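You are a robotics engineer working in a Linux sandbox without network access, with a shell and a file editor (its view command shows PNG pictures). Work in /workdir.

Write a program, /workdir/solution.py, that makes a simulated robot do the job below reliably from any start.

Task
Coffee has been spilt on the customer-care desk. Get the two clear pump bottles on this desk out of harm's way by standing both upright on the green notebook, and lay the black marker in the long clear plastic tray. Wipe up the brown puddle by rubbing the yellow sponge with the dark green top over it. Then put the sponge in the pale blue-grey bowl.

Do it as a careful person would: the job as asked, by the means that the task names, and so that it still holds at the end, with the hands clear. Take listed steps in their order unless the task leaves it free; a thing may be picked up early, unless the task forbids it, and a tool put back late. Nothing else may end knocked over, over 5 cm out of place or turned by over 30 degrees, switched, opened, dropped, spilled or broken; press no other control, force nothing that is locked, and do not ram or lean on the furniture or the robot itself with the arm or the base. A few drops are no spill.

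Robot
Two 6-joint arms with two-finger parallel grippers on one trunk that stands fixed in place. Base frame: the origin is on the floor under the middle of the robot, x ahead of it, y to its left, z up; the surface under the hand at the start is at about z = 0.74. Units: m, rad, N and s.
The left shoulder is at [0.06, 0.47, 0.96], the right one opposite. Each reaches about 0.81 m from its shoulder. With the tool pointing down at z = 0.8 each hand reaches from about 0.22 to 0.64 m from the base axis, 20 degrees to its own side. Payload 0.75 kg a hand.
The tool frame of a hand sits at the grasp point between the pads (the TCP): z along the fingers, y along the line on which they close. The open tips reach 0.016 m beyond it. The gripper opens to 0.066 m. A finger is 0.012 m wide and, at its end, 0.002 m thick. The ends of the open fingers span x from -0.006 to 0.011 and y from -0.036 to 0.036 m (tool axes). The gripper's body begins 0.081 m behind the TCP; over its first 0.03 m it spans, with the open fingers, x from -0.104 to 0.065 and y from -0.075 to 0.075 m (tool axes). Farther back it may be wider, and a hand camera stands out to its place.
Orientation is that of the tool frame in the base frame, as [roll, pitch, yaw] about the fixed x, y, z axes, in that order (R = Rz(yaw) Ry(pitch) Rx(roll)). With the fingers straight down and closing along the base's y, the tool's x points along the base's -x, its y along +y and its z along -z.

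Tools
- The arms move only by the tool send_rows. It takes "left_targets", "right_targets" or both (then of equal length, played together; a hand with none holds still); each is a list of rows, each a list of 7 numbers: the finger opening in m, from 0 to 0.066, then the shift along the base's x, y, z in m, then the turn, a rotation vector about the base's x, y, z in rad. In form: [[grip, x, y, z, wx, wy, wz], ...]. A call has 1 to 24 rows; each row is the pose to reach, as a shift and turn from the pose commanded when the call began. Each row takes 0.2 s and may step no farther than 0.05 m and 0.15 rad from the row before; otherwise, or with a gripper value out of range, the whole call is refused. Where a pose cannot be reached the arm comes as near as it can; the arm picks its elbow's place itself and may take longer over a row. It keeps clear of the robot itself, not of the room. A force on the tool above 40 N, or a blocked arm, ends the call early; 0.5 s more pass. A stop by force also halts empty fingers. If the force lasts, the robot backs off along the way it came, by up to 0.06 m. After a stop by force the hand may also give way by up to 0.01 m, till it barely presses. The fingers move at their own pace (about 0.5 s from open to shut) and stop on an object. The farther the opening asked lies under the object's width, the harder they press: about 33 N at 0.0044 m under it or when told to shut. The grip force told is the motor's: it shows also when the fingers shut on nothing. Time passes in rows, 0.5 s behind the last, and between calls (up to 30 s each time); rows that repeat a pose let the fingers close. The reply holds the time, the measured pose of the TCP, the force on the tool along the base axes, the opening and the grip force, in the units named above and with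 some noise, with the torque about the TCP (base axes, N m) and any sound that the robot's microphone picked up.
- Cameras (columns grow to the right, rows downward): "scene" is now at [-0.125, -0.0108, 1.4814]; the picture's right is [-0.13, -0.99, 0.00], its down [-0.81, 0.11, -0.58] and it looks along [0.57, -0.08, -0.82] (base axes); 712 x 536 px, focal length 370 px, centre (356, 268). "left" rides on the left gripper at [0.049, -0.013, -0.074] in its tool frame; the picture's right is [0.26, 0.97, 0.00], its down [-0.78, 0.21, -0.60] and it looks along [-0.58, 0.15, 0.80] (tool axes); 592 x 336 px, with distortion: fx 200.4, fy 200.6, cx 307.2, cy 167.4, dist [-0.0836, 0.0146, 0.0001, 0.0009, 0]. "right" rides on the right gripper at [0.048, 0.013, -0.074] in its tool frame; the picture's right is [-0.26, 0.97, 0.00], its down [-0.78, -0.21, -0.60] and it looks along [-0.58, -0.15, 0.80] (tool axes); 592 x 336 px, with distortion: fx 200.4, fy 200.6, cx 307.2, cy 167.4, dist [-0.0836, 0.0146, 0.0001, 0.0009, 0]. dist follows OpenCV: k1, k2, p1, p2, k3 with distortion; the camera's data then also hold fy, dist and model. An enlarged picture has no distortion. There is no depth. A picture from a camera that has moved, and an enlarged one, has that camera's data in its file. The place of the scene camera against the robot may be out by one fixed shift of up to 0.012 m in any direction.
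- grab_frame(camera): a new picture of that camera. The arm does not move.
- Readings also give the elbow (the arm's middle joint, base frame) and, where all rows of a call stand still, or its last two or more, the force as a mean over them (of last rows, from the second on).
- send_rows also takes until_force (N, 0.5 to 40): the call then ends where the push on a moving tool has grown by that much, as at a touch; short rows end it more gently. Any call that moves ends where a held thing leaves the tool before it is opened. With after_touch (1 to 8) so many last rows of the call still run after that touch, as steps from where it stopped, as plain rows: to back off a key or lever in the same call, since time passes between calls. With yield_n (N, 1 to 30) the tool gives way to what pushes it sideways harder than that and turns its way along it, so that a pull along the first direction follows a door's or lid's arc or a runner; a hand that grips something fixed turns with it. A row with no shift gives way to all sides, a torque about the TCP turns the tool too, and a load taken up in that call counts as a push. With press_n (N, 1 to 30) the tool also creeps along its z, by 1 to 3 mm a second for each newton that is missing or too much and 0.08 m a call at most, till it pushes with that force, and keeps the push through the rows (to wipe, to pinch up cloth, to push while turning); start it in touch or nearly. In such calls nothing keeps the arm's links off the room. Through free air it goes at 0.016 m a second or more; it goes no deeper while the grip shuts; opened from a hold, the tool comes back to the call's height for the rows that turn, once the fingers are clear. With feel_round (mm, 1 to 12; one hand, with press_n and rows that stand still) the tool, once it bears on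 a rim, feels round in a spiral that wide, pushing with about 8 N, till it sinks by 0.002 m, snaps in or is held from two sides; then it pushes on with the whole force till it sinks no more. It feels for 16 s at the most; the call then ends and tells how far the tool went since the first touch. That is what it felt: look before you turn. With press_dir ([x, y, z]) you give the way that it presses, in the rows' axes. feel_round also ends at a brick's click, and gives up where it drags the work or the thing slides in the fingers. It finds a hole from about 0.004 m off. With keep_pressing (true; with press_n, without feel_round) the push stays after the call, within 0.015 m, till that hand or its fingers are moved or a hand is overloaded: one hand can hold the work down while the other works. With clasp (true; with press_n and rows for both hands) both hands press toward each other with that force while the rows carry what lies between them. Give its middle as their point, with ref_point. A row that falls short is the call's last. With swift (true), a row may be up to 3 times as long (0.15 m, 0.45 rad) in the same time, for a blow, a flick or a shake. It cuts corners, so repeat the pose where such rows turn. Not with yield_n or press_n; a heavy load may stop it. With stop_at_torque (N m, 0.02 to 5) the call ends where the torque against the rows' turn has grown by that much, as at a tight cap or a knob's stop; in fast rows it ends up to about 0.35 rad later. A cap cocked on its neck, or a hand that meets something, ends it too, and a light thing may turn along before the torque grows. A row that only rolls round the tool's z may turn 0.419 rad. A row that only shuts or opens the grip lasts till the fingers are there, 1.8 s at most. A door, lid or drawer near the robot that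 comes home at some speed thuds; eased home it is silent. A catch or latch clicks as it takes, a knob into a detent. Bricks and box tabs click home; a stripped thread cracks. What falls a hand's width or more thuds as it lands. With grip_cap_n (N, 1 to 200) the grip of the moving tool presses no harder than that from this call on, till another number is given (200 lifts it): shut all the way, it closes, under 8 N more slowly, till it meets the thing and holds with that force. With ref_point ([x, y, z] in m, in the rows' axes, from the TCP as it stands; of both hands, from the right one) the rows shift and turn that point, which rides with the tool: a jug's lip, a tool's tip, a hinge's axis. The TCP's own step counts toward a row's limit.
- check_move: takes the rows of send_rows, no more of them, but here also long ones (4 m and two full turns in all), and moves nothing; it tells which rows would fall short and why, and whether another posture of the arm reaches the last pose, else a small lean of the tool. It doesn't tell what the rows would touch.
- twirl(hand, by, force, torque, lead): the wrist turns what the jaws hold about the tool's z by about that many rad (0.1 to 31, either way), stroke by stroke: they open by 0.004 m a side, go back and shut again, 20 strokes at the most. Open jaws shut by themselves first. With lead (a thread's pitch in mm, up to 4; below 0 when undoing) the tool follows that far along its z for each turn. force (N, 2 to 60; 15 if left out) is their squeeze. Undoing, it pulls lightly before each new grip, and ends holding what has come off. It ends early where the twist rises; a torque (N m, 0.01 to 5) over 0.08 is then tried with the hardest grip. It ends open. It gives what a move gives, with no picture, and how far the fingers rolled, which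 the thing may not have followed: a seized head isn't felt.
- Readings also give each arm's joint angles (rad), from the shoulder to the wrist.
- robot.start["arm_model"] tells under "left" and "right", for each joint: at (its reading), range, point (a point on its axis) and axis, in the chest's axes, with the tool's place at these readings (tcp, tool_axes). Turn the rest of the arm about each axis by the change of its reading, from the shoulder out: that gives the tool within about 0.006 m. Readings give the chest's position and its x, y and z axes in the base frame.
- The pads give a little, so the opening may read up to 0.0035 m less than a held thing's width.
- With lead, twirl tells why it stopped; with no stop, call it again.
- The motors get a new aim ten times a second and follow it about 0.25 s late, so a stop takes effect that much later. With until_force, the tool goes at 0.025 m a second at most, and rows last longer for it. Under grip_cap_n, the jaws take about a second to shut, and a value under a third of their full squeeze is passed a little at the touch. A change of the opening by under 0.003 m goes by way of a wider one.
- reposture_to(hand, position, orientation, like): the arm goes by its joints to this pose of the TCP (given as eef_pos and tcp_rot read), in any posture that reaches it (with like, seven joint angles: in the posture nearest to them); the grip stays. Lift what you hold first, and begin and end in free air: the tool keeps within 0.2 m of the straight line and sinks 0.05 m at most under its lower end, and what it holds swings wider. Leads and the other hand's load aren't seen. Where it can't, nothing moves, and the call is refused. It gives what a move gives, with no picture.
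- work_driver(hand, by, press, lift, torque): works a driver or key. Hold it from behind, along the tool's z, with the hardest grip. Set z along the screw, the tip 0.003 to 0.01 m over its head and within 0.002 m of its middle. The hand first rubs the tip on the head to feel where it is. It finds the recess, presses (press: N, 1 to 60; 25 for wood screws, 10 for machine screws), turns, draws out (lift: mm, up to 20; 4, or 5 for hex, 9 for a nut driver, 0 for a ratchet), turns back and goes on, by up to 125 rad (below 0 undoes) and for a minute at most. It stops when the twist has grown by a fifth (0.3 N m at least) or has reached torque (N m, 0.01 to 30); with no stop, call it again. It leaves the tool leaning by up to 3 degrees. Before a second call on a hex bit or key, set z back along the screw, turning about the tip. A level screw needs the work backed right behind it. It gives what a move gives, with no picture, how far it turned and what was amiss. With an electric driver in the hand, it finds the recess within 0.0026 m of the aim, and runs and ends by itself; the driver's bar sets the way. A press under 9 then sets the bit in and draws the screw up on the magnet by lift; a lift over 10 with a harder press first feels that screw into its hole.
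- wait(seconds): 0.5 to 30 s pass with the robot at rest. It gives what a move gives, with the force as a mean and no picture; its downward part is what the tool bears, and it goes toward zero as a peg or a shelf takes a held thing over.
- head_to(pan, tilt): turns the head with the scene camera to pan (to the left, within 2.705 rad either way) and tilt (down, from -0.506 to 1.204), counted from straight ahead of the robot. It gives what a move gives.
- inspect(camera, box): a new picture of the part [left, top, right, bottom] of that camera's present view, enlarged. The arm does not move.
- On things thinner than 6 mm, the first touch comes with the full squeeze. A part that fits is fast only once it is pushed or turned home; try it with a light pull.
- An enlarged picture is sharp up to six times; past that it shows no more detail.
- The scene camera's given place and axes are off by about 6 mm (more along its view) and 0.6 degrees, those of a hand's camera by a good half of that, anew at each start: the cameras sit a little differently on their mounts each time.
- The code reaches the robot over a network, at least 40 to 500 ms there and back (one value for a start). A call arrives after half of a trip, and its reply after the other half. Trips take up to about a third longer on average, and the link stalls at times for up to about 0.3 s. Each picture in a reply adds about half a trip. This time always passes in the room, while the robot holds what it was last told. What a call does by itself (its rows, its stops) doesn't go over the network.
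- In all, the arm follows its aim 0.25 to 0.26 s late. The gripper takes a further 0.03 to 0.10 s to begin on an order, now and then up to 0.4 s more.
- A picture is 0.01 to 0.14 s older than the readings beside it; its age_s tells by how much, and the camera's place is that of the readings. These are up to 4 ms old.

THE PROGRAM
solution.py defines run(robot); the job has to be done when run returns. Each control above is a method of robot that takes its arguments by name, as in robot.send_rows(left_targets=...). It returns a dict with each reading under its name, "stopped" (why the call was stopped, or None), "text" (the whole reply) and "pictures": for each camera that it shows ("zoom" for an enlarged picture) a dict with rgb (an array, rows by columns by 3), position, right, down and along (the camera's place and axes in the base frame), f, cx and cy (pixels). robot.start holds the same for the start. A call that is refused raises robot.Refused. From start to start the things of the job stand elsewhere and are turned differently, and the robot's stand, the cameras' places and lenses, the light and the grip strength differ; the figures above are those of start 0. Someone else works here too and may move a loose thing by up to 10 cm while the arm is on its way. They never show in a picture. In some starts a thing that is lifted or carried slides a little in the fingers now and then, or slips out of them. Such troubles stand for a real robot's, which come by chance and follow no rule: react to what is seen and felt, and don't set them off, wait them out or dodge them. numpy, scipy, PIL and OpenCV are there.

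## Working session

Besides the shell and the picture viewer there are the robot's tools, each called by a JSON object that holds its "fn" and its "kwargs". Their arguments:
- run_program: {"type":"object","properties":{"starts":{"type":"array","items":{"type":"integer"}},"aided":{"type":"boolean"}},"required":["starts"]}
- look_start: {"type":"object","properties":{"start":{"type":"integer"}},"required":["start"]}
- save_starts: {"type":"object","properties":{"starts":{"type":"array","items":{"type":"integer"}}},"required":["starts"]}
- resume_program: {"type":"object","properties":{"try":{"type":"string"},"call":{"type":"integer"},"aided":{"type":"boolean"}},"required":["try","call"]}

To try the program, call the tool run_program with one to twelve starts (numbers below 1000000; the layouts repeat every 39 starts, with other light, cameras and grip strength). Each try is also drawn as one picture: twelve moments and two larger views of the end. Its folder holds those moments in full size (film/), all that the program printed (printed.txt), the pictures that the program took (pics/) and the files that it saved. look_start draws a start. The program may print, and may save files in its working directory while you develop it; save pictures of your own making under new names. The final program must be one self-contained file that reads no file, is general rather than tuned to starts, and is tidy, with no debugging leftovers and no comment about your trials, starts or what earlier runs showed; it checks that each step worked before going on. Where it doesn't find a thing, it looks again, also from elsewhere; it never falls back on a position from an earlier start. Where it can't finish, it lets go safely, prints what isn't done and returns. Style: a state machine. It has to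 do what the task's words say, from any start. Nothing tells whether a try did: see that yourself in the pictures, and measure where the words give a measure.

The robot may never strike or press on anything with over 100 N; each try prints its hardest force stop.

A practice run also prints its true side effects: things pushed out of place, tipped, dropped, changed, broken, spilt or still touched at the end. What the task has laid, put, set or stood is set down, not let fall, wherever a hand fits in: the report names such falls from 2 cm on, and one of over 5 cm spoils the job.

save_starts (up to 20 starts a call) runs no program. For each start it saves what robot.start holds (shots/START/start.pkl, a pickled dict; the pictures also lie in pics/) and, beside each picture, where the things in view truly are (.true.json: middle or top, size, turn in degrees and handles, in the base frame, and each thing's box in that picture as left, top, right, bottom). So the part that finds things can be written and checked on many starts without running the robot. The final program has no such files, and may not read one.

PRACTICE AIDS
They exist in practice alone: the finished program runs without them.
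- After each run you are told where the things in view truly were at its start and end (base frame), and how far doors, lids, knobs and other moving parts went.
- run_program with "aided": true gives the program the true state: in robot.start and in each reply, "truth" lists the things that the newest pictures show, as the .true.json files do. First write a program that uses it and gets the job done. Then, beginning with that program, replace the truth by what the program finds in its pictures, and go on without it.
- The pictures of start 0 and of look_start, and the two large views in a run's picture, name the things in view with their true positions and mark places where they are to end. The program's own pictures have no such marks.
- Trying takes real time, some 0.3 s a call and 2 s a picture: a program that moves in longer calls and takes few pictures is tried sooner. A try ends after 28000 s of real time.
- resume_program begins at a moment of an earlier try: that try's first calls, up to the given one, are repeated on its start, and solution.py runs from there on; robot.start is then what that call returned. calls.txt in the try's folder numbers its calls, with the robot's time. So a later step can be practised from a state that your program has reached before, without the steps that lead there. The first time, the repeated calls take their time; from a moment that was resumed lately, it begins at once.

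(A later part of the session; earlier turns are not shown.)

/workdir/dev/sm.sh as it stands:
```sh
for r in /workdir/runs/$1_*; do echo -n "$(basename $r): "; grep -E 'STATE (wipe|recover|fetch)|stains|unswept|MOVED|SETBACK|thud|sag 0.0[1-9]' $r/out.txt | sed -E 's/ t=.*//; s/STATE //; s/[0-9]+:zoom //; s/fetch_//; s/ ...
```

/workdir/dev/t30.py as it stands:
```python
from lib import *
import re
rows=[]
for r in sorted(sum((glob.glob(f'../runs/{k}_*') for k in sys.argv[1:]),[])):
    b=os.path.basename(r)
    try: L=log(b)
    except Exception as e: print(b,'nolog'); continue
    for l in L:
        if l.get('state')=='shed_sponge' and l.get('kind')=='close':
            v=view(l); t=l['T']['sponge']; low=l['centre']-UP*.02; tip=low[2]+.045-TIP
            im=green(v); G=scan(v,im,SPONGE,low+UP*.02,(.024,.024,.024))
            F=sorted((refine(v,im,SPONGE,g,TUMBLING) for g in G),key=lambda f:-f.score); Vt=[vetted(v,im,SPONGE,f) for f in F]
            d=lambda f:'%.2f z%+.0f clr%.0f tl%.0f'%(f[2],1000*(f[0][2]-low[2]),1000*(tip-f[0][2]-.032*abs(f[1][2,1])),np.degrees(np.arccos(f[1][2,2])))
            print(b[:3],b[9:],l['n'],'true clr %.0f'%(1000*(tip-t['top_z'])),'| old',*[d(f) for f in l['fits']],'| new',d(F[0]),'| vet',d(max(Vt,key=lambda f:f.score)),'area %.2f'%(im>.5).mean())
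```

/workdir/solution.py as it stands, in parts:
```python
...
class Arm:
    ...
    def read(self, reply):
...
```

{"fn": "run_program", "kwargs": {"starts": [106,120,121,122,123,124,125,126,127,128,129,130], "aided": true}}

```text
start 106: the program ran to its end; ended at 344 s after 177 calls; force stops 0; side effects: none; picture: runs/040_start106/film.png
truly, at the start (base frame, m): front sanitizer bottle middle [0.484, -0.028, 0.835], turned -77.0 degrees; notebook middle [0.328, 0.139, 0.746], turned -1.0 degrees; back sanitizer bottle middle [0.622, -0.067, 0.831], turned -6.0 degrees; marker middle [0.43, -0.333, 0.749], turned -180.0 degrees; acrylic pen tray top [0.352, -0.43, 0.743], turned 180.0 degrees; sponge middle [0.267, -0.071, 0.756]; plastic bowl middle [0.29, -0.26, 0.768], turned 180.0 degrees; front sanitizer bottle pump middle [0.48, -0.026, 0.95], slid to -0.0 (shut 0.0, open 0.013); marker cap middle [0.429, -0.38, 0.75], turned -180.0 degrees; acrylic pen tray middle [0.352, -0.43, 0.764], turned 180.0 degrees; tick key middle [0.582, -0.37, 0.758], slid to 0.0 (shut 0.0, open 0.003); tab key middle [0.575, -0.389, 0.757], slid to 0.0 (shut 0.0, open 0.003); caps key middle [0.566, -0.406, 0.756], slid to 0.0 (shut 0.0, open 0.003); control key middle [0.541, -0.434, 0.754], slid to 0.0 (shut 0.0, open 0.003); shift key middle [0.559, -0.424, 0.755], slid to 0.0 (shut 0.0, open 0.003); escape key middle [0.594, -0.352, 0.759], slid to 0.0 (shut 0.0, open 0.003)
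truly, at the end (base frame, m): front sanitizer bottle middle [0.349, 0.182, 0.848], turned -59.0 degrees; notebook middle [0.328, 0.139, 0.746], turned -1.0 degrees; back sanitizer bottle middle [0.314, 0.087, 0.844], turned 24.0 degrees; marker middle [0.364, -0.427, 0.753], turned 97.0 degrees; acrylic pen tray top [0.354, -0.426, 0.743], turned -178.0 degrees; sponge middle [0.29, -0.256, 0.761]; plastic bowl middle [0.291, -0.257, 0.768], turned 178.0 degrees; marker cap middle [0.316, -0.432, 0.754], turned 97.0 degrees; acrylic pen tray middle [0.354, -0.426, 0.764], turned -178.0 degrees; front sanitizer bottle pump middle [0.345, 0.183, 0.963], slid to -0.0 (shut 0.0, open 0.013); mug middle [0.54, 0.63, 0.787], turned 20.0 degrees; control key middle [0.541, -0.434, 0.754], slid to 0.0 (shut 0.0, open 0.003); function key middle [0.561, -0.448, 0.754], slid to 0.0 (shut 0.0, open 0.003); shift key middle [0.559, -0.424, 0.755], slid to 0.0 (shut 0.0, open 0.003); alt key middle [0.58, -0.461, 0.754], slid to 0.0 (shut 0.0, open 0.003); caps key middle [0.566, -0.406, 0.756], slid to 0.0 (shut 0.0, open 0.003)
truly, parts that move: front sanitizer bottle pump slides from 0 (shut) to 13 (open) mm: -0 at the start, -0 to -0 on the way, -0 at the end; tick key slides from 0 (shut) to 3 (open) mm: 0 at the start, 0 to 0 on the way, 0 at the end; tab key slides from 0 (shut) to 3 (open) mm: 0 at the start, 0 to 0 on the way, 0 at the end; caps key slides from 0 (shut) to 3 (open) mm: 0 at the start, 0 to 0 on the way, 0 at the end; control key slides from 0 (shut) to 3 (open) mm: 0 at the start, 0 to 0 on the way, 0 at the end; shift key slides from 0 (shut) to 3 (open) mm: 0 at the start, 0 to 0 on the way, 0 at the end; escape key slides from 0 (shut) to 3 (open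) mm: 0 at the start, 0 to 0 on the way, 0 at the end; one key slides from 0 (shut) to 3 (open) mm: 0 at the start, 0 to 0 on the way, 0 at the end
The job is done.

start 120: the program ran to its end; ended at 439 s after 183 calls; force stops 0; side effects: none; picture: runs/040_start120/film.png
truly, at the start (base frame, m): front sanitizer bottle middle [0.559, -0.025, 0.835], turned -22.0 degrees; notebook middle [0.352, 0.15, 0.746], turned -32.0 degrees; back sanitizer bottle middle [0.658, -0.102, 0.831], turned 111.0 degrees; marker middle [0.48, -0.333, 0.749], turned -180.0 degrees; acrylic pen tray top [0.402, -0.43, 0.743], turned 180.0 degrees; sponge middle [0.303, -0.072, 0.756]; plastic bowl middle [0.349, -0.262, 0.768], turned 168.0 degrees; acrylic pen tray middle [0.402, -0.43, 0.764], turned 180.0 degrees; marker cap middle [0.479, -0.381, 0.75], turned -180.0 degrees; control key middle [0.591, -0.434, 0.754], slid to 0.0 (shut 0.0, open 0.003); shift key middle [0.609, -0.424, 0.755], slid to 0.0 (shut 0.0, open 0.003); caps key middle [0.616, -0.406, 0.756], slid to 0.0 (shut 0.0, open 0.003); tab key middle [0.625, -0.389, 0.757], slid to 0.0 (shut 0.0, open 0.003); function key middle [0.611, -0.448, 0.754], slid to 0.0 (shut 0.0, open 0.003); tick key middle [0.632, -0.37, 0.758], slid to 0.0 (shut 0.0, open 0.003); escape key middle [0.644, -0.352, 0.759], slid to 0.0 (shut 0.0, open 0.003)
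truly, at the end (base frame, m): front sanitizer bottle middle [0.397, 0.187, 0.848], turned -1.0 degrees; notebook middle [0.352, 0.15, 0.746], turned -32.0 degrees; back sanitizer bottle middle [0.337, 0.111, 0.844], turned 146.0 degrees; marker middle [0.412, -0.429, 0.753], turned 94.0 degrees; acrylic pen tray top [0.403, -0.429, 0.743], turned -179.0 degrees; sponge middle [0.347, -0.258, 0.76]; plastic bowl middle [0.347, -0.257, 0.768], turned 168.0 degrees; marker cap middle [0.364, -0.431, 0.754], turned 94.0 degrees; acrylic pen tray middle [0.403, -0.429, 0.764], turned -179.0 degrees; front sanitizer bottle pump middle [0.394, 0.184, 0.963], slid to -0.0 (shut 0.0, open 0.013); mug middle [0.59, 0.63, 0.787], turned 20.0 degrees; back sanitizer bottle pump middle [0.333, 0.113, 0.955], slid to -0.0 (shut 0.0, open 0.013); control key middle [0.591, -0.434, 0.754], slid to 0.0 (shut 0.0, open 0.003); function key middle [0.611, -0.448, 0.754], slid to 0.0 (shut 0.0, open 0.003); shift key middle [0.609, -0.424, 0.755], slid to 0.0 (shut 0.0, open 0.003); caps key middle [0.616, -0.406, 0.756], slid to 0.0 (shut 0.0, open 0.003)
truly, parts that move: control key slides from 0 (shut) to 3 (open) mm: 0 at the start, 0 to 0 on the way, 0 at the end; shift key slides from 0 (shut) to 3 (open) mm: 0 at the start, 0 to 0 on the way, 0 at the end; caps key slides from 0 (shut) to 3 (open) mm: 0 at the start, 0 to 0 on the way, 0 at the end; tab key slides from 0 (shut) to 3 (open) mm: 0 at the start, 0 to 0 on the way, 0 at the end; function key slides from 0 (shut) to 3 (open) mm: 0 at the start, 0 to 0 on the way, 0 at the end; tick key slides from 0 (shut) to 3 (open) mm: 0 at the start, 0 to 0 on the way, 0 at the end; escape key slides from 0 (shut) to 3 (open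) mm: 0 at the start, 0 to 0 on the way, 0 at the end; alt key slides from 0 (shut) to 3 (open) mm: 0 at the start, 0 to 0 on the way, 0 at the end
The job is done.

start 121: the program ran to its end; ended at 378 s after 179 calls; force stops 0; side effects: none; picture: runs/040_start121/film.png
truly, at the start (base frame, m): front sanitizer bottle middle [0.514, 0.063, 0.835], turned 128.0 degrees; notebook middle [0.395, 0.268, 0.746], turned -162.0 degrees; back sanitizer bottle middle [0.61, 0.04, 0.831], turned 180.0 degrees; marker middle [0.48, -0.233, 0.749], turned -180.0 degrees; acrylic pen tray top [0.402, -0.33, 0.743], turned 180.0 degrees; sponge middle [0.327, 0.054, 0.756]; plastic bowl middle [0.332, -0.171, 0.768], turned -73.0 degrees; front sanitizer bottle pump middle [0.518, 0.062, 0.95], slid to -0.0 (shut 0.0, open 0.013); back sanitizer bottle pump middle [0.606, 0.039, 0.942], slid to -0.0 (shut 0.0, open 0.013); extension card middle [0.56, 0.26, 0.74], turned -94.0 degrees; acrylic pen tray middle [0.402, -0.33, 0.764], turned 180.0 degrees; marker cap middle [0.479, -0.281, 0.75], turned -180.0 degrees; ticket card middle [0.57, 0.42, 0.74], turned -87.0 degrees; tick key middle [0.632, -0.27, 0.758], slid to 0.0 (shut 0.0, open 0.003); control key middle [0.591, -0.334, 0.754], slid to 0.0 (shut 0.0, open 0.003); tab key middle [0.625, -0.289, 0.757], slid to 0.0 (shut 0.0, open 0.003)
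truly, at the end (base frame, m): front sanitizer bottle middle [0.394, 0.214, 0.848], turned 132.0 degrees; notebook middle [0.395, 0.268, 0.746], turned -162.0 degrees; back sanitizer bottle middle [0.398, 0.309, 0.844], turned -173.0 degrees; marker middle [0.41, -0.334, 0.753], turned 83.0 degrees; acrylic pen tray top [0.402, -0.333, 0.743], turned 178.0 degrees; sponge middle [0.331, -0.171, 0.76]; plastic bowl middle [0.332, -0.171, 0.768], turned -72.0 degrees; back sanitizer bottle pump middle [0.394, 0.308, 0.955], slid to -0.0 (shut 0.0, open 0.013); front sanitizer bottle pump middle [0.399, 0.214, 0.963], slid to -0.0 (shut 0.0, open 0.013); marker cap middle [0.363, -0.327, 0.754], turned 83.0 degrees; acrylic pen tray middle [0.402, -0.333, 0.764], turned 178.0 degrees; ticket card middle [0.57, 0.42, 0.74], turned -87.0 degrees; mug middle [0.59, 0.73, 0.787], turned 20.0 degrees
truly, parts that move: front sanitizer bottle pump slides from 0 (shut) to 13 (open) mm: -0 at the start, -0 to -0 on the way, -0 at the end; back sanitizer bottle pump slides from 0 (shut) to 13 (open) mm: -0 at the start, -0 to 0.3 on the way, -0 at the end; tick key slides from 0 (shut) to 3 (open) mm: 0 at the start, 0 to 0 on the way, 0 at the end; control key slides from 0 (shut) to 3 (open) mm: 0 at the start, 0 to 0 on the way, 0 at the end; tab key slides from 0 (shut) to 3 (open) mm: 0 at the start, 0 to 0 on the way, 0 at the end; escape key slides from 0 (shut) to 3 (open) mm: 0 at the start, 0 to 0 on the way, 0 at the end; one key slides from 0 (shut) to 3 (open) mm: 0 at the start, 0 to 0 on the way, 0 at the end; function one key slides from 0 (shut) to 3 (open) mm: 0 at the start, 0 to 0 on the way, 0 at the end
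The job is done.

start 122: the program ran to its end; ended at 393 s after 192 calls; force stops 0; side effects: none; picture: runs/040_start122/film.png
truly, at the start (base frame, m): front sanitizer bottle middle [0.485, -0.055, 0.835], turned 71.0 degrees; notebook middle [0.291, 0.137, 0.746], turned -153.0 degrees; back sanitizer bottle middle [0.621, -0.105, 0.831], turned 126.0 degrees; marker middle [0.43, -0.283, 0.749], turned -180.0 degrees; acrylic pen tray top [0.352, -0.38, 0.743], turned 180.0 degrees; sponge middle [0.274, -0.049, 0.756]; plastic bowl middle [0.291, -0.215, 0.768], turned 87.0 degrees; front sanitizer bottle pump middle [0.487, -0.059, 0.95], slid to -0.0 (shut 0.0, open 0.013); acrylic pen tray middle [0.352, -0.38, 0.764], turned 180.0 degrees; marker cap middle [0.429, -0.33, 0.75], turned -180.0 degrees; back sanitizer bottle pump middle [0.618, -0.102, 0.942], slid to -0.0 (shut 0.0, open 0.013); control key middle [0.541, -0.384, 0.754], slid to 0.0 (shut 0.0, open 0.003); caps key middle [0.566, -0.356, 0.756], slid to 0.0 (shut 0.0, open 0.003); shift key middle [0.559, -0.374, 0.755], slid to 0.0 (shut 0.0, open 0.003); tab key middle [0.575, -0.339, 0.757], slid to 0.0 (shut 0.0, open 0.003); tick key middle [0.582, -0.32, 0.758], slid to 0.0 (shut 0.0, open 0.003)
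truly, at the end (base frame, m): front sanitizer bottle middle [0.234, 0.175, 0.848], turned 126.0 degrees; notebook middle [0.291, 0.137, 0.746], turned -153.0 degrees; back sanitizer bottle middle [0.312, 0.116, 0.844], turned 160.0 degrees; marker middle [0.369, -0.39, 0.753], turned 87.0 degrees; acrylic pen tray top [0.353, -0.39, 0.743], turned 177.0 degrees; sponge middle [0.29, -0.216, 0.761]; plastic bowl middle [0.291, -0.219, 0.768], turned 87.0 degrees; acrylic pen tray middle [0.353, -0.39, 0.764], turned 177.0 degrees; marker cap middle [0.322, -0.387, 0.754], turned 87.0 degrees; front sanitizer bottle pump middle [0.238, 0.174, 0.963], slid to -0.0 (shut 0.0, open 0.013); mug middle [0.54, 0.68, 0.787], turned 20.0 degrees; control key middle [0.541, -0.384, 0.754], slid to 0.0 (shut 0.0, open 0.003); function key middle [0.561, -0.398, 0.754], slid to 0.0 (shut 0.0, open 0.003); ticket card middle [0.52, 0.37, 0.74], turned -87.0 degrees; shift key middle [0.559, -0.374, 0.755], slid to 0.0 (shut 0.0, open 0.003); back sanitizer bottle pump middle [0.308, 0.117, 0.955], slid to -0.0 (shut 0.0, open 0.013)
truly, parts that move: front sanitizer bottle pump slides from 0 (shut) to 13 (open) mm: -0 at the start, -0 to 0.1 on the way, -0 at the end; back sanitizer bottle pump slides from 0 (shut) to 13 (open) mm: -0 at the start, -0 to -0 on the way, -0 at the end; control key slides from 0 (shut) to 3 (open) mm: 0 at the start, 0 to 0 on the way, 0 at the end; caps key slides from 0 (shut) to 3 (open) mm: 0 at the start, 0 to 0 on the way, 0 at the end; shift key slides from 0 (shut) to 3 (open) mm: 0 at the start, 0 to 0 on the way, 0 at the end; tab key slides from 0 (shut) to 3 (open) mm: 0 at the start, 0 to 0 on the way, 0 at the end; tick key slides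 from 0 (shut) to 3 (open) mm: 0 at the start, 0 to 0 on the way, 0 at the end; function key slides from 0 (shut) to 3 (open) mm: 0 at the start, 0 to 0 on the way, 0 at the end
The job is done.

start 123: the program ran to its end; ended at 345 s after 176 calls; force stops 0; side effects: none; picture: runs/040_start123/film.png
truly, at the start (base frame, m): front sanitizer bottle middle [0.513, -0.094, 0.835], turned 101.0 degrees; notebook middle [0.341, 0.026, 0.746], turned -87.0 degrees; back sanitizer bottle middle [0.681, -0.208, 0.831], turned 103.0 degrees; marker middle [0.48, -0.383, 0.749], turned -180.0 degrees; acrylic pen tray top [0.403, -0.48, 0.743], turned -180.0 degrees; sponge middle [0.307, -0.14, 0.756]; plastic bowl middle [0.34, -0.31, 0.768], turned -180.0 degrees; mug middle [0.59, 0.58, 0.787], turned 20.0 degrees; coaching phone speaker key middle [0.641, 0.681, 0.78], slid to 0.0 (shut 0.0, open 0.002); coaching phone mute key middle [0.658, 0.681, 0.801], slid to 0.0 (shut 0.0, open 0.002); acrylic pen tray middle [0.403, -0.48, 0.764], turned -180.0 degrees; coaching phone hold key middle [0.676, 0.681, 0.823], slid to 0.0 (shut 0.0, open 0.002); coaching phone hash key middle [0.641, 0.715, 0.78], slid to 0.0 (shut 0.0, open 0.002); coaching phone nine key middle [0.653, 0.715, 0.795], slid to 0.0 (shut 0.0, open 0.002); coaching phone six key middle [0.665, 0.715, 0.809], slid to 0.0 (shut 0.0, open 0.002); coaching phone zero key middle [0.641, 0.736, 0.78], slid to 0.0 (shut 0.0, open 0.002)
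truly, at the end (base frame, m): front sanitizer bottle middle [0.39, 0.042, 0.848], turned 118.0 degrees; notebook middle [0.341, 0.026, 0.746], turned -87.0 degrees; back sanitizer bottle middle [0.296, 0.009, 0.844], turned 144.0 degrees; marker middle [0.414, -0.484, 0.753], turned 91.0 degrees; acrylic pen tray top [0.403, -0.481, 0.743], turned -180.0 degrees; sponge middle [0.339, -0.311, 0.76]; plastic bowl middle [0.338, -0.312, 0.768], turned -180.0 degrees; marker cap middle [0.367, -0.484, 0.754], turned 91.0 degrees; acrylic pen tray middle [0.403, -0.481, 0.764], turned -180.0 degrees; mug middle [0.59, 0.58, 0.787], turned 20.0 degrees; control key middle [0.591, -0.484, 0.754], slid to 0.0 (shut 0.0, open 0.003); function key middle [0.611, -0.498, 0.754], slid to 0.0 (shut 0.0, open 0.003); shift key middle [0.61, -0.474, 0.755], slid to 0.0 (shut 0.0, open 0.003); caps key middle [0.616, -0.456, 0.756], slid to 0.0 (shut 0.0, open 0.003); alt key middle [0.63, -0.511, 0.754], slid to 0.0 (shut 0.0, open 0.003); tab key middle [0.625, -0.438, 0.757], slid to 0.0 (shut 0.0, open 0.003)
truly, parts that move: coaching phone speaker key slides from 0 (shut) to 2 (open) mm: 0 at the start, 0 to 0 on the way, 0 at the end; coaching phone mute key slides from 0 (shut) to 2 (open) mm: 0 at the start, 0 to 0 on the way, 0 at the end; coaching phone hold key slides from 0 (shut) to 2 (open) mm: 0 at the start, 0 to 0 on the way, 0 at the end; coaching phone hash key slides from 0 (shut) to 2 (open) mm: 0 at the start, 0 to 0 on the way, 0 at the end; coaching phone nine key slides from 0 (shut) to 2 (open) mm: 0 at the start, 0 to 0 on the way, 0 at the end; coaching phone six key slides from 0 (shut) to 2 (open) mm: 0 at the start, 0 to 0 on the way, 0 at the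 end; coaching phone zero key slides from 0 (shut) to 2 (open) mm: 0 at the start, 0 to 0 on the way, 0 at the end; control key slides from 0 (shut) to 3 (open) mm: 0 at the start, 0 to 0 on the way, 0 at the end
The job is done.

start 124: the program ran to its end; ended at 399 s after 192 calls; force stops 0; side effects: none; picture: runs/040_start124/film.png
truly, at the start (base frame, m): front sanitizer bottle middle [0.562, 0.02, 0.835], turned 13.0 degrees; notebook middle [0.381, 0.129, 0.746], turned 153.0 degrees; back sanitizer bottle middle [0.654, -0.117, 0.831], turned 39.0 degrees; marker middle [0.53, -0.283, 0.749], turned -180.0 degrees; acrylic pen tray top [0.453, -0.38, 0.743], turned -180.0 degrees; sponge middle [0.37, -0.06, 0.756]; plastic bowl middle [0.373, -0.203, 0.768], turned -84.0 degrees; acrylic pen tray middle [0.453, -0.38, 0.764], turned -180.0 degrees; marker cap middle [0.529, -0.33, 0.75], turned -180.0 degrees; mug middle [0.64, 0.68, 0.787], turned 20.0 degrees; control key middle [0.641, -0.384, 0.754], slid to 0.0 (shut 0.0, open 0.003); back sanitizer bottle pump middle [0.657, -0.114, 0.942], slid to -0.0 (shut 0.0, open 0.013); shift key middle [0.66, -0.374, 0.755], slid to 0.0 (shut 0.0, open 0.003); caps key middle [0.666, -0.356, 0.756], slid to 0.0 (shut 0.0, open 0.003); function key middle [0.661, -0.398, 0.754], slid to 0.0 (shut 0.0, open 0.003); tab key middle [0.675, -0.338, 0.757], slid to 0.0 (shut 0.0, open 0.003)
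truly, at the end (base frame, m): front sanitizer bottle middle [0.415, 0.168, 0.848], turned 15.0 degrees; notebook middle [0.381, 0.129, 0.746], turned 153.0 degrees; back sanitizer bottle middle [0.343, 0.108, 0.844], turned 72.0 degrees; marker middle [0.46, -0.385, 0.753], turned 91.0 degrees; acrylic pen tray top [0.452, -0.382, 0.743], turned -180.0 degrees; sponge middle [0.377, -0.201, 0.761]; plastic bowl middle [0.375, -0.202, 0.768], turned -84.0 degrees; marker cap middle [0.413, -0.385, 0.754], turned 91.0 degrees; acrylic pen tray middle [0.452, -0.382, 0.764], turned -180.0 degrees; front sanitizer bottle pump middle [0.413, 0.165, 0.963], slid to -0.0 (shut 0.0, open 0.013); back sanitizer bottle pump middle [0.344, 0.112, 0.955], slid to -0.0 (shut 0.0, open 0.013)
truly, parts that move: control key slides from 0 (shut) to 3 (open) mm: 0 at the start, 0 to 0 on the way, 0 at the end; back sanitizer bottle pump slides from 0 (shut) to 13 (open) mm: -0 at the start, -0 to -0 on the way, -0 at the end; shift key slides from 0 (shut) to 3 (open) mm: 0 at the start, 0 to 0 on the way, 0 at the end; caps key slides from 0 (shut) to 3 (open) mm: 0 at the start, 0 to 0 on the way, 0 at the end; function key slides from 0 (shut) to 3 (open) mm: 0 at the start, 0 to 0 on the way, 0 at the end; tab key slides from 0 (shut) to 3 (open) mm: 0 at the start, 0 to 0 on the way, 0 at the end; tick key slides from 0 (shut) to 3 (open) mm: 0 at the start, 0 to 0 on the way, 0 at the end; front sanitizer bottle pump slides from 0 (shut) to 13 (open) mm: -0 at the start, -0 to -0 on the way, -0 at the end
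The job is done.

start 125: the program ran to its end; ended at 376 s after 184 calls; force stops 0; side effects: none; picture: runs/040_start125/film.png
truly, at the start (base frame, m): front sanitizer bottle middle [0.555, -0.08, 0.835], turned -80.0 degrees; notebook middle [0.386, 0.124, 0.746], turned 166.0 degrees; back sanitizer bottle middle [0.611, -0.215, 0.831], turned 179.0 degrees; marker middle [0.48, -0.333, 0.749], turned -180.0 degrees; acrylic pen tray top [0.402, -0.43, 0.743], turned 180.0 degrees; sponge middle [0.294, -0.116, 0.756]; plastic bowl middle [0.34, -0.26, 0.768], turned 180.0 degrees; front sanitizer bottle pump middle [0.552, -0.078, 0.95], slid to -0.0 (shut 0.0, open 0.013); back sanitizer bottle pump middle [0.607, -0.216, 0.942], slid to -0.0 (shut 0.0, open 0.013); acrylic pen tray middle [0.402, -0.43, 0.764], turned 180.0 degrees; marker cap middle [0.479, -0.381, 0.75], turned -180.0 degrees; control key middle [0.591, -0.434, 0.754], slid to 0.0 (shut 0.0, open 0.003); tick key middle [0.632, -0.37, 0.758], slid to 0.0 (shut 0.0, open 0.003); extension card middle [0.56, 0.16, 0.74], turned -94.0 degrees; caps key middle [0.616, -0.406, 0.756], slid to 0.0 (shut 0.0, open 0.003); tab key middle [0.625, -0.389, 0.757], slid to 0.0 (shut 0.0, open 0.003)
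truly, at the end (base frame, m): front sanitizer bottle middle [0.41, 0.168, 0.848], turned -56.0 degrees; notebook middle [0.386, 0.124, 0.746], turned 166.0 degrees; back sanitizer bottle middle [0.364, 0.084, 0.844], turned -144.0 degrees; marker middle [0.417, -0.435, 0.753], turned 93.0 degrees; acrylic pen tray top [0.402, -0.434, 0.743], turned -178.0 degrees; sponge middle [0.338, -0.262, 0.76]; plastic bowl middle [0.339, -0.261, 0.768], turned -179.0 degrees; marker cap middle [0.37, -0.436, 0.754], turned 93.0 degrees; acrylic pen tray middle [0.402, -0.434, 0.764], turned -178.0 degrees; front sanitizer bottle pump middle [0.406, 0.169, 0.963], slid to -0.0 (shut 0.0, open 0.013); mug middle [0.59, 0.63, 0.787], turned 20.0 degrees; control key middle [0.591, -0.434, 0.754], slid to 0.0 (shut 0.0, open 0.003); function key middle [0.611, -0.448, 0.754], slid to 0.0 (shut 0.0, open 0.003); shift key middle [0.609, -0.424, 0.755], slid to 0.0 (shut 0.0, open 0.003); alt key middle [0.63, -0.461, 0.754], slid to 0.0 (shut 0.0, open 0.003); caps key middle [0.616, -0.406, 0.756], slid to 0.0 (shut 0.0, open 0.003)
truly, parts that move: front sanitizer bottle pump slides from 0 (shut) to 13 (open) mm: -0 at the start, -0 to -0 on the way, -0 at the end; back sanitizer bottle pump slides from 0 (shut) to 13 (open) mm: -0 at the start, -0 to -0 on the way, -0 at the end; control key slides from 0 (shut) to 3 (open) mm: 0 at the start, 0 to 0 on the way, 0 at the end; tick key slides from 0 (shut) to 3 (open) mm: 0 at the start, 0 to 0 on the way, 0 at the end; caps key slides from 0 (shut) to 3 (open) mm: 0 at the start, 0 to 0 on the way, 0 at the end; tab key slides from 0 (shut) to 3 (open) mm: 0 at the start, 0 to 0 on the way, 0 at the end; shift key slides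 from 0 (shut) to 3 (open) mm: 0 at the start, 0 to 0 on the way, 0 at the end; function key slides from 0 (shut) to 3 (open) mm: 0 at the start, 0 to 0 on the way, 0 at the end
The job is done.

start 126: the program ran to its end; ended at 396 s after 185 calls; force stops 0; side effects: none; picture: runs/040_start126/film.png
truly, at the start (base frame, m): front sanitizer bottle middle [0.529, -0.003, 0.835], turned 121.0 degrees; notebook middle [0.351, 0.107, 0.746], turned 166.0 degrees; back sanitizer bottle middle [0.672, -0.138, 0.831], turned 155.0 degrees; marker middle [0.48, -0.283, 0.749], turned -180.0 degrees; acrylic pen tray top [0.402, -0.38, 0.743], turned 180.0 degrees; sponge middle [0.325, -0.075, 0.756]; plastic bowl middle [0.34, -0.21, 0.768], turned 180.0 degrees; marker cap middle [0.479, -0.331, 0.75], turned -180.0 degrees; acrylic pen tray middle [0.402, -0.38, 0.764], turned 180.0 degrees; back sanitizer bottle pump middle [0.668, -0.137, 0.942], slid to -0.0 (shut 0.0, open 0.013); control key middle [0.591, -0.384, 0.754], slid to 0.0 (shut 0.0, open 0.003); caps key middle [0.616, -0.356, 0.756], slid to 0.0 (shut 0.0, open 0.003); shift key middle [0.609, -0.374, 0.755], slid to 0.0 (shut 0.0, open 0.003); tab key middle [0.625, -0.339, 0.757], slid to 0.0 (shut 0.0, open 0.003); mug middle [0.59, 0.68, 0.787], turned 20.0 degrees; tick key middle [0.632, -0.32, 0.758], slid to 0.0 (shut 0.0, open 0.003)
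truly, at the end (base frame, m): front sanitizer bottle middle [0.374, 0.15, 0.848], turned 143.0 degrees; notebook middle [0.351, 0.107, 0.746], turned 166.0 degrees; back sanitizer bottle middle [0.302, 0.06, 0.844], turned -133.0 degrees; marker middle [0.41, -0.377, 0.753], turned 90.0 degrees; acrylic pen tray top [0.402, -0.378, 0.743], turned 179.0 degrees; sponge middle [0.337, -0.224, 0.761]; plastic bowl middle [0.335, -0.223, 0.768], turned 179.0 degrees; marker cap middle [0.362, -0.376, 0.754], turned 90.0 degrees; acrylic pen tray middle [0.402, -0.378, 0.764], turned 179.0 degrees; front sanitizer bottle pump middle [0.378, 0.151, 0.963], slid to -0.0 (shut 0.0, open 0.013); mug middle [0.59, 0.68, 0.787], turned 20.0 degrees; control key middle [0.591, -0.384, 0.754], slid to 0.0 (shut 0.0, open 0.003); ticket card middle [0.57, 0.37, 0.74], turned -87.0 degrees; function key middle [0.611, -0.398, 0.754], slid to 0.0 (shut 0.0, open 0.003)
truly, parts that move: back sanitizer bottle pump slides from 0 (shut) to 13 (open) mm: -0 at the start, -0 to -0 on the way, -0 at the end; control key slides from 0 (shut) to 3 (open) mm: 0 at the start, 0 to 0 on the way, 0 at the end; caps key slides from 0 (shut) to 3 (open) mm: 0 at the start, 0 to 0 on the way, 0 at the end; shift key slides from 0 (shut) to 3 (open) mm: 0 at the start, 0 to 0 on the way, 0 at the end; tab key slides from 0 (shut) to 3 (open) mm: 0 at the start, 0 to 0 on the way, 0 at the end; tick key slides from 0 (shut) to 3 (open) mm: 0 at the start, 0 to 0 on the way, 0 at the end; function key slides from 0 (shut) to 3 (open) mm: 0 at the start, 0 to 0 on the way, 0 at the end; front sanitizer bottle pump slides from 0 (shut) to 13 (open) mm: -0 at the start, -0 to -0 on the way, -0 at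 the end
The job is done.

start 127: the program ran to its end; ended at 387 s after 182 calls; force stops 0; side effects: none; picture: runs/040_start127/film.png
truly, at the start (base frame, m): front sanitizer bottle middle [0.478, 0.015, 0.835], turned -108.0 degrees; notebook middle [0.31, 0.245, 0.746], turned -78.0 degrees; back sanitizer bottle middle [0.483, -0.109, 0.831], turned 86.0 degrees; marker middle [0.43, -0.283, 0.749], turned -180.0 degrees; acrylic pen tray top [0.352, -0.38, 0.743], turned 180.0 degrees; sponge middle [0.271, 0.024, 0.756]; plastic bowl middle [0.288, -0.229, 0.768], turned 12.0 degrees; back sanitizer bottle pump middle [0.483, -0.105, 0.942], slid to -0.0 (shut 0.0, open 0.013); front sanitizer bottle pump middle [0.476, 0.019, 0.95], slid to -0.0 (shut 0.0, open 0.013); marker cap middle [0.429, -0.33, 0.75], turned -180.0 degrees; acrylic pen tray middle [0.352, -0.38, 0.764], turned 180.0 degrees; tick key middle [0.582, -0.32, 0.758], slid to 0.0 (shut 0.0, open 0.003); escape key middle [0.594, -0.302, 0.759], slid to 0.0 (shut 0.0, open 0.003); tab key middle [0.575, -0.339, 0.757], slid to 0.0 (shut 0.0, open 0.003); caps key middle [0.566, -0.356, 0.756], slid to 0.0 (shut 0.0, open 0.003); control key middle [0.541, -0.384, 0.754], slid to 0.0 (shut 0.0, open 0.003)
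truly, at the end (base frame, m): front sanitizer bottle middle [0.369, 0.262, 0.848], turned -94.0 degrees; notebook middle [0.31, 0.245, 0.746], turned -78.0 degrees; back sanitizer bottle middle [0.283, 0.229, 0.844], turned 118.0 degrees; marker middle [0.362, -0.385, 0.753], turned 88.0 degrees; acrylic pen tray top [0.353, -0.383, 0.743], turned 178.0 degrees; sponge middle [0.286, -0.228, 0.76]; plastic bowl middle [0.286, -0.227, 0.768], turned 11.0 degrees; front sanitizer bottle pump middle [0.366, 0.265, 0.963], slid to -0.0 (shut 0.0, open 0.013); back sanitizer bottle pump middle [0.28, 0.232, 0.955], slid to -0.0 (shut 0.0, open 0.013); acrylic pen tray middle [0.353, -0.383, 0.764], turned 178.0 degrees; marker cap middle [0.314, -0.382, 0.754], turned 88.0 degrees; mug middle [0.54, 0.68, 0.787], turned 20.0 degrees; control key middle [0.541, -0.384, 0.754], slid to 0.0 (shut 0.0, open 0.003); function key middle [0.561, -0.398, 0.754], slid to 0.0 (shut 0.0, open 0.003); ticket card middle [0.52, 0.37, 0.74], turned -87.0 degrees; shift key middle [0.559, -0.374, 0.755], slid to 0.0 (shut 0.0, open 0.003)
truly, parts that move: back sanitizer bottle pump slides from 0 (shut) to 13 (open) mm: -0 at the start, -0 to -0 on the way, -0 at the end; front sanitizer bottle pump slides from 0 (shut) to 13 (open) mm: -0 at the start, -0 to -0 on the way, -0 at the end; tick key slides from 0 (shut) to 3 (open) mm: 0 at the start, 0 to 0 on the way, 0 at the end; escape key slides from 0 (shut) to 3 (open) mm: 0 at the start, 0 to 0 on the way, 0 at the end; tab key slides from 0 (shut) to 3 (open) mm: 0 at the start, 0 to 0 on the way, 0 at the end; caps key slides from 0 (shut) to 3 (open) mm: 0 at the start, 0 to 0 on the way, 0 at the end; control key slides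 from 0 (shut) to 3 (open) mm: 0 at the start, 0 to 0 on the way, 0 at the end; shift key slides from 0 (shut) to 3 (open) mm: 0 at the start, 0 to 0 on the way, 0 at the end
The job is done.

start 128: the program ran to its end; ended at 347 s after 175 calls; force stops 0; side effects: none; picture: runs/040_start128/film.png
truly, at the start (base frame, m): front sanitizer bottle middle [0.446, -0.038, 0.835], turned -4.0 degrees; notebook middle [0.334, 0.164, 0.746], turned 63.0 degrees; back sanitizer bottle middle [0.581, -0.137, 0.831], turned 45.0 degrees; marker middle [0.43, -0.333, 0.749], turned -180.0 degrees; acrylic pen tray top [0.352, -0.43, 0.743], turned 180.0 degrees; sponge middle [0.265, -0.082, 0.756]; plastic bowl middle [0.275, -0.269, 0.768], turned 99.0 degrees; front sanitizer bottle pump middle [0.443, -0.041, 0.95], slid to -0.0 (shut 0.0, open 0.013); back sanitizer bottle pump middle [0.584, -0.134, 0.942], slid to -0.0 (shut 0.0, open 0.013); extension card middle [0.51, 0.16, 0.74], turned -94.0 degrees; marker cap middle [0.429, -0.38, 0.75], turned -180.0 degrees; acrylic pen tray middle [0.352, -0.43, 0.764], turned 180.0 degrees; tick key middle [0.582, -0.37, 0.758], slid to 0.0 (shut 0.0, open 0.003); tab key middle [0.575, -0.389, 0.757], slid to 0.0 (shut 0.0, open 0.003); escape key middle [0.594, -0.352, 0.759], slid to 0.0 (shut 0.0, open 0.003); control key middle [0.541, -0.434, 0.754], slid to 0.0 (shut 0.0, open 0.003)
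truly, at the end (base frame, m): front sanitizer bottle middle [0.303, 0.191, 0.848], turned 17.0 degrees; notebook middle [0.334, 0.164, 0.746], turned 63.0 degrees; back sanitizer bottle middle [0.372, 0.122, 0.844], turned 75.0 degrees; marker middle [0.36, -0.428, 0.753], turned 92.0 degrees; acrylic pen tray top [0.353, -0.429, 0.743], turned -179.0 degrees; sponge middle [0.276, -0.269, 0.761]; plastic bowl middle [0.275, -0.269, 0.768], turned 101.0 degrees; acrylic pen tray middle [0.353, -0.429, 0.764], turned -179.0 degrees; marker cap middle [0.313, -0.429, 0.754], turned 92.0 degrees; front sanitizer bottle pump middle [0.301, 0.188, 0.963], slid to -0.0 (shut 0.0, open 0.013); mug middle [0.54, 0.63, 0.787], turned 20.0 degrees; control key middle [0.541, -0.434, 0.754], slid to 0.0 (shut 0.0, open 0.003); function key middle [0.561, -0.448, 0.754], slid to 0.0 (shut 0.0, open 0.003); shift key middle [0.559, -0.424, 0.755], slid to 0.0 (shut 0.0, open 0.003); back sanitizer bottle pump middle [0.373, 0.127, 0.955], slid to -0.0 (shut 0.0, open 0.013); alt key middle [0.58, -0.461, 0.754], slid to 0.0 (shut 0.0, open 0.003)
truly, parts that move: front sanitizer bottle pump slides from 0 (shut) to 13 (open) mm: -0 at the start, -0 to 1.3 on the way, -0 at the end; back sanitizer bottle pump slides from 0 (shut) to 13 (open) mm: -0 at the start, -0 to -0 on the way, -0 at the end; tick key slides from 0 (shut) to 3 (open) mm: 0 at the start, 0 to 0 on the way, 0 at the end; tab key slides from 0 (shut) to 3 (open) mm: 0 at the start, 0 to 0 on the way, 0 at the end; escape key slides from 0 (shut) to 3 (open) mm: 0 at the start, 0 to 0 on the way, 0 at the end; control key slides from 0 (shut) to 3 (open) mm: 0 at the start, 0 to 0 on the way, 0 at the end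; function key slides from 0 (shut) to 3 (open) mm: 0 at the start, 0 to 0 on the way, 0 at the end; shift key slides from 0 (shut) to 3 (open) mm: 0 at the start, 0 to 0 on the way, 0 at the end
The job is done.

start 129: the program ran to its end; ended at 389 s after 176 calls; force stops 0; side effects: none; picture: runs/040_start129/film.png
truly, at the start (base frame, m): front sanitizer bottle middle [0.539, -0.083, 0.835], turned 177.0 degrees; notebook middle [0.348, 0.111, 0.746], turned 83.0 degrees; back sanitizer bottle middle [0.611, -0.159, 0.831], turned -6.0 degrees; marker middle [0.48, -0.283, 0.749], turned -180.0 degrees; acrylic pen tray top [0.402, -0.38, 0.743], turned 180.0 degrees; sponge middle [0.271, -0.042, 0.756]; plastic bowl middle [0.329, -0.226, 0.768], turned -7.0 degrees; front sanitizer bottle pump middle [0.542, -0.08, 0.95], slid to -0.0 (shut 0.0, open 0.013); back sanitizer bottle pump middle [0.615, -0.159, 0.942], slid to -0.0 (shut 0.0, open 0.013); acrylic pen tray middle [0.402, -0.38, 0.764], turned 180.0 degrees; marker cap middle [0.479, -0.331, 0.75], turned -180.0 degrees; extension card middle [0.56, 0.21, 0.74], turned -94.0 degrees; control key middle [0.591, -0.384, 0.754], slid to 0.0 (shut 0.0, open 0.003); caps key middle [0.616, -0.356, 0.756], slid to 0.0 (shut 0.0, open 0.003); shift key middle [0.609, -0.374, 0.755], slid to 0.0 (shut 0.0, open 0.003); tab key middle [0.625, -0.339, 0.757], slid to 0.0 (shut 0.0, open 0.003)
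truly, at the end (base frame, m): front sanitizer bottle middle [0.394, 0.126, 0.848], turned -161.0 degrees; notebook middle [0.348, 0.111, 0.746], turned 83.0 degrees; back sanitizer bottle middle [0.297, 0.125, 0.844], turned 33.0 degrees; marker middle [0.413, -0.386, 0.753], turned 92.0 degrees; acrylic pen tray top [0.402, -0.385, 0.743], turned -179.0 degrees; sponge middle [0.333, -0.228, 0.761]; plastic bowl middle [0.333, -0.228, 0.768], turned -8.0 degrees; marker cap middle [0.366, -0.387, 0.754], turned 92.0 degrees; acrylic pen tray middle [0.402, -0.385, 0.764], turned -179.0 degrees; front sanitizer bottle pump middle [0.396, 0.129, 0.963], slid to -0.0 (shut 0.0, open 0.013); back sanitizer bottle pump middle [0.3, 0.127, 0.955], slid to -0.0 (shut 0.0, open 0.013); mug middle [0.59, 0.68, 0.787], turned 20.0 degrees; control key middle [0.591, -0.384, 0.754], slid to 0.0 (shut 0.0, open 0.003); ticket card middle [0.57, 0.37, 0.74], turned -87.0 degrees; function key middle [0.611, -0.398, 0.754], slid to 0.0 (shut 0.0, open 0.003)
truly, parts that move: front sanitizer bottle pump slides from 0 (shut) to 13 (open) mm: -0 at the start, -0 to -0 on the way, -0 at the end; back sanitizer bottle pump slides from 0 (shut) to 13 (open) mm: -0 at the start, -0 to -0 on the way, -0 at the end; control key slides from 0 (shut) to 3 (open) mm: 0 at the start, 0 to 0 on the way, 0 at the end; caps key slides from 0 (shut) to 3 (open) mm: 0 at the start, 0 to 0 on the way, 0 at the end; shift key slides from 0 (shut) to 3 (open) mm: 0 at the start, 0 to 0 on the way, 0 at the end; tab key slides from 0 (shut) to 3 (open) mm: 0 at the start, 0 to 0 on the way, 0 at the end; tick key slides from 0 (shut) to 3 (open) mm: 0 at the start, 0 to 0 on the way, 0 at the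 end; function key slides from 0 (shut) to 3 (open) mm: 0 at the start, 0 to 0 on the way, 0 at the end
The job is done.

start 130: the program ran to its end; ended at 381 s after 181 calls; force stops 0; side effects: none; picture: runs/040_start130/film.png
truly, at the start (base frame, m): front sanitizer bottle middle [0.506, -0.021, 0.835], turned 166.0 degrees; notebook middle [0.303, 0.129, 0.746], turned 171.0 degrees; back sanitizer bottle middle [0.604, -0.128, 0.831], turned 119.0 degrees; marker middle [0.43, -0.333, 0.749], turned -180.0 degrees; acrylic pen tray top [0.352, -0.43, 0.743], turned 180.0 degrees; sponge middle [0.263, -0.084, 0.756]; plastic bowl middle [0.287, -0.267, 0.768], turned -6.0 degrees; marker cap middle [0.429, -0.38, 0.75], turned -180.0 degrees; back sanitizer bottle pump middle [0.602, -0.125, 0.942], slid to -0.0 (shut 0.0, open 0.013); acrylic pen tray middle [0.352, -0.43, 0.764], turned 180.0 degrees; mug middle [0.54, 0.63, 0.787], turned 20.0 degrees; control key middle [0.541, -0.434, 0.754], slid to 0.0 (shut 0.0, open 0.003); tick key middle [0.582, -0.37, 0.758], slid to 0.0 (shut 0.0, open 0.003); tab key middle [0.575, -0.389, 0.757], slid to 0.0 (shut 0.0, open 0.003); caps key middle [0.566, -0.406, 0.756], slid to 0.0 (shut 0.0, open 0.003); shift key middle [0.559, -0.424, 0.755], slid to 0.0 (shut 0.0, open 0.003)
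truly, at the end (base frame, m): front sanitizer bottle middle [0.326, 0.173, 0.848], turned -172.0 degrees; notebook middle [0.303, 0.129, 0.746], turned 171.0 degrees; back sanitizer bottle middle [0.283, 0.086, 0.844], turned 136.0 degrees; marker middle [0.357, -0.429, 0.753], turned 93.0 degrees; acrylic pen tray top [0.353, -0.429, 0.743], turned -179.0 degrees; sponge middle [0.282, -0.27, 0.76]; plastic bowl middle [0.282, -0.269, 0.768], turned -8.0 degrees; acrylic pen tray middle [0.353, -0.429, 0.764], turned -179.0 degrees; marker cap middle [0.31, -0.431, 0.754], turned 93.0 degrees; front sanitizer bottle pump middle [0.328, 0.177, 0.963], slid to -0.0 (shut 0.0, open 0.013); mug middle [0.54, 0.63, 0.787], turned 20.0 degrees; control key middle [0.541, -0.434, 0.754], slid to 0.0 (shut 0.0, open 0.003); function key middle [0.561, -0.448, 0.754], slid to 0.0 (shut 0.0, open 0.003); shift key middle [0.559, -0.424, 0.755], slid to 0.0 (shut 0.0, open 0.003); alt key middle [0.58, -0.461, 0.754], slid to 0.0 (shut 0.0, open 0.003); caps key middle [0.566, -0.406, 0.756], slid to 0.0 (shut 0.0, open 0.003)
truly, parts that move: back sanitizer bottle pump slides from 0 (shut) to 13 (open) mm: -0 at the start, -0 to -0 on the way, -0 at the end; control key slides from 0 (shut) to 3 (open) mm: 0 at the start, 0 to 0 on the way, 0 at the end; tick key slides from 0 (shut) to 3 (open) mm: 0 at the start, 0 to 0 on the way, 0 at the end; tab key slides from 0 (shut) to 3 (open) mm: 0 at the start, 0 to 0 on the way, 0 at the end; caps key slides from 0 (shut) to 3 (open) mm: 0 at the start, 0 to 0 on the way, 0 at the end; shift key slides from 0 (shut) to 3 (open) mm: 0 at the start, 0 to 0 on the way, 0 at the end; escape key slides from 0 (shut) to 3 (open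) mm: 0 at the start, 0 to 0 on the way, 0 at the end; function key slides from 0 (shut) to 3 (open) mm: 0 at the start, 0 to 0 on the way, 0 at the end
The job is done.
```

```bash
cd /workdir/dev; sh sm.sh 040; python t30.py 040 2>&1 | cut -c1-60 | head -40; ls ../runs/040_start120/film
```

```text
040_start106: bottle;bottle;marker;sponge;wipe;unswept 0 1067;stains 0;stains 0;
040_start120: bottle;bottle;marker;sponge;wipe;unswept 0 1073;stains 0;stains 0;
040_start121: bottle;bottle;marker;sponge;wipe;unswept 0 1083;stains 0;stains 0;
040_start122: bottle;sag 0.0331 0.018;sag 0.0328 0.018;sag 0.0322 0.0168;sag 0.0324 0.0165;sag 0.0322 0.0165;sag 0.0324 0.0162;sag 0.0321 0.0162;sag 0.0310 0.0129;sag 0.0312 0.0129;sag 0.0311 0.0129;bottle;marker;sponge;wipe;unswept 0 1121;stains 0;stains 0;
040_start123: bottle;bottle;marker;sponge;wipe;unswept 0 997;stains 0;stains 0;
040_start124: bottle;bottle;marker;sponge;wipe;unswept 0 1080;stains 146;wipe;unswept 0 146;stains 0;stains 0;
040_start125: bottle;bottle;marker;sponge;wipe;unswept 0 1009;stains 0;stains 0;
040_start126: bottle;bottle;marker;sponge;147 MOVED plastic bowl [0.34, -0.21, 0.768] [0.342, -0.223, 0.768] 0;wipe;unswept 0 1030;stains 0;stains 0;
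040_start127: bottle;bottle;marker;sponge;wipe;unswept 0 1058;stains 0;stains 0;
040_start128: bottle;sag 0.0330 0.019;sag 0.0305 0.0187;sag 0.0323 0.0187;sag 0.0319 0.0185;sag 0.0304 0.0185;sag 0.0304 0.0182;sag 0.0303 0.0182;sag 0.0327 0.018;sag 0.0323 0.0177;sag 0.0317 0.0175;bottle;marker;sponge;wipe;unswept 0 1053;stains 0;stains 0;
040_start129: bottle;bottle;marker;sponge;wipe;unswept 0 1062;stains 0;stains 0;
040_start130: bottle;bottle;sag 0.0325 0.0182;sag 0.0324 0.0179;sag 0.0321 0.0179;sag 0.0323 0.0178;sag 0.0320 0.0176;sag 0.0319 0.0174;sag 0.0322 0.0173;sag 0.0322 0.0171;sag 0.0324 0.017;sag 0.0316 0.0154;sag 0.0310 0.013;sag 0.0302 0.013;marker;sponge;wipe;unswept 0 1093;stains 0;stains 0;
040 106 172 true clr 14 | old 0.95 z+13 clr13 tl4 | new 0.95
040 120 178 true clr 21 | old 0.94 z+6 clr23 tl2 | new 0.94 
040 121 174 true clr 20 | old 0.90 z+5 clr22 tl3 | new 0.90 
040 122 187 true clr 15 | old 0.95 z+7 clr21 tl1 | new 0.95 
040 123 171 true clr 13 | old 0.95 z+11 clr18 tl1 | new 0.95
040 124 187 true clr 18 | old 0.94 z+5 clr23 tl2 | new 0.94 
040 125 179 true clr 20 | old 0.96 z+7 clr22 tl1 | new 0.96 
040 126 180 true clr 16 | old 0.89 z+10 clr18 tl1 | new 0.89
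040 127 177 true clr 14 | old 0.95 z+15 clr14 tl1 | new 0.95
040 128 170 true clr 16 | old 0.96 z+10 clr19 tl1 | new 0.96
040 129 171 true clr 19 | old 0.93 z+6 clr23 tl2 | new 0.93 
040 130 176 true clr 14 | old 0.96 z+14 clr15 tl1 | new 0.96
00_0s.png
01_13s.png
02_63s.png
03_85s.png
04_103s.png
05_141s.png
06_166s.png
07_211s.png
08_257s.png
09_310s.png
10_390s.png
11_439s.png
```

View /workdir/runs/040_start122/film.png

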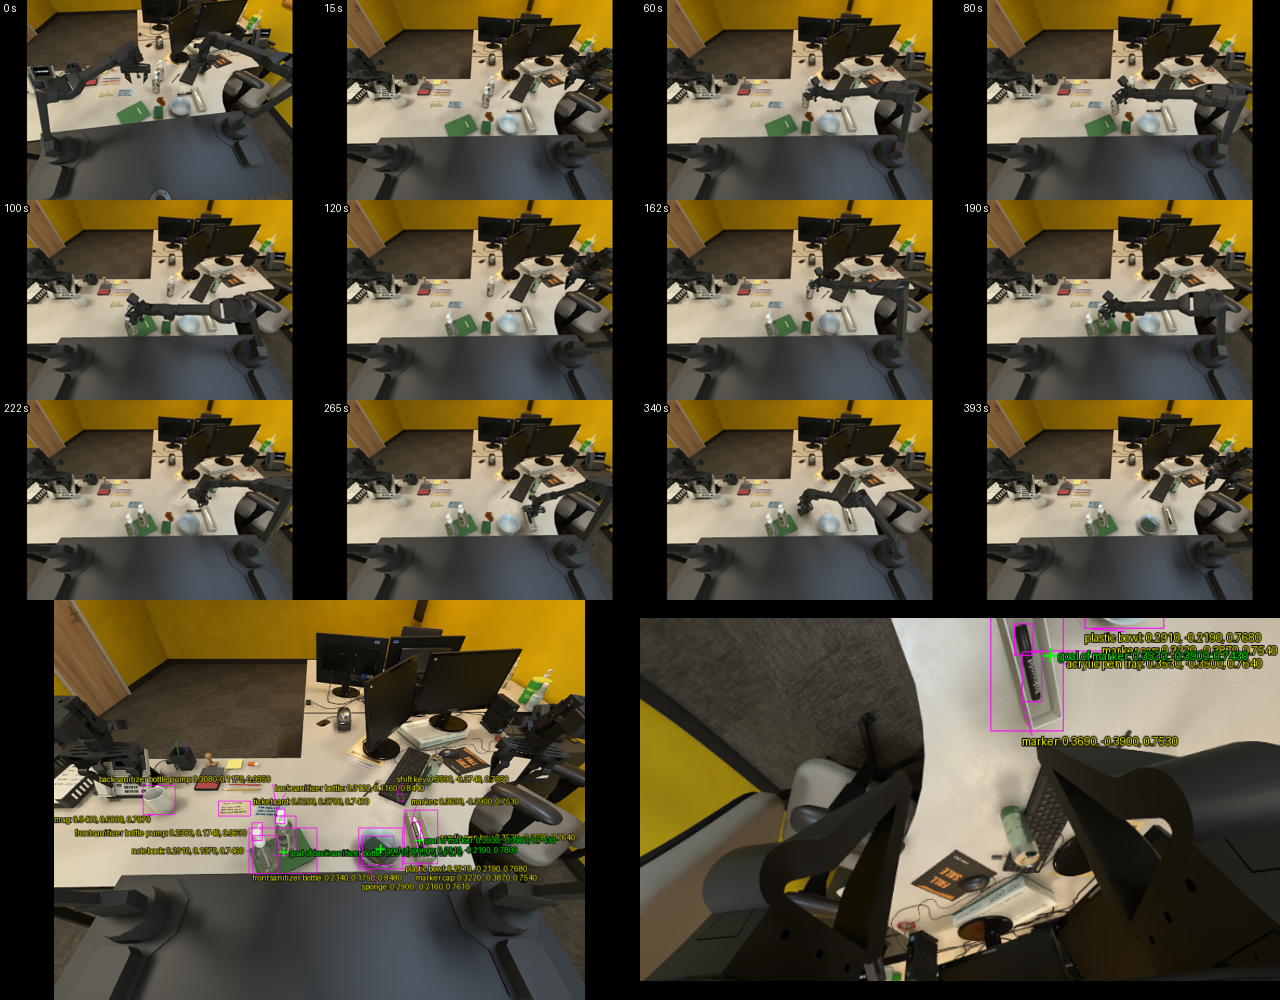

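```bash
cd /workdir/dev && rm -rf src_v7 && cp -r src src_v7 && cat > final.sh <<'EOF'
cd /workdir/dev; cat src/*.py > ../solution.py; python -m py_compile ../solution.py; rm -rf ../__pycache__
EOF
sh final.sh; python - <<'EOF'
import ast,re,collections
s=open('/workdir/solution.py').read()
print(len(s.splitlines()),max(map(len,s.splitlines())))
t=ast.parse(s)
names=collections.Counter(re.findall(r'[A-Za-z_]\w*',s))
for n in ast.walk(t):
    if isinstance(n,(ast.FunctionDef,ast.ClassDef)) and names[n.name]<2: print('unused',n.name)
    if isinstance(n,ast.Name) and isinstance(n.ctx,ast.Store) and names[n.id]<2: print('unused',n.id)
    if isinstance(n,ast.Attribute) and isinstance(n.ctx,ast.Store) and names[n.attr]<2: print('unused',n.attr)
print([w for w in('truth','open(','pickle','spy','debug') if w in s])
print(re.findall(r'\n\n\n\n+',s))
EOF
python -m pyflakes ../solution.py 2>&1 | head -3
```

```text
1320 120
unused __getitem__
unused __setitem__
[]
[]
python3.13: No module named pyflakes
```

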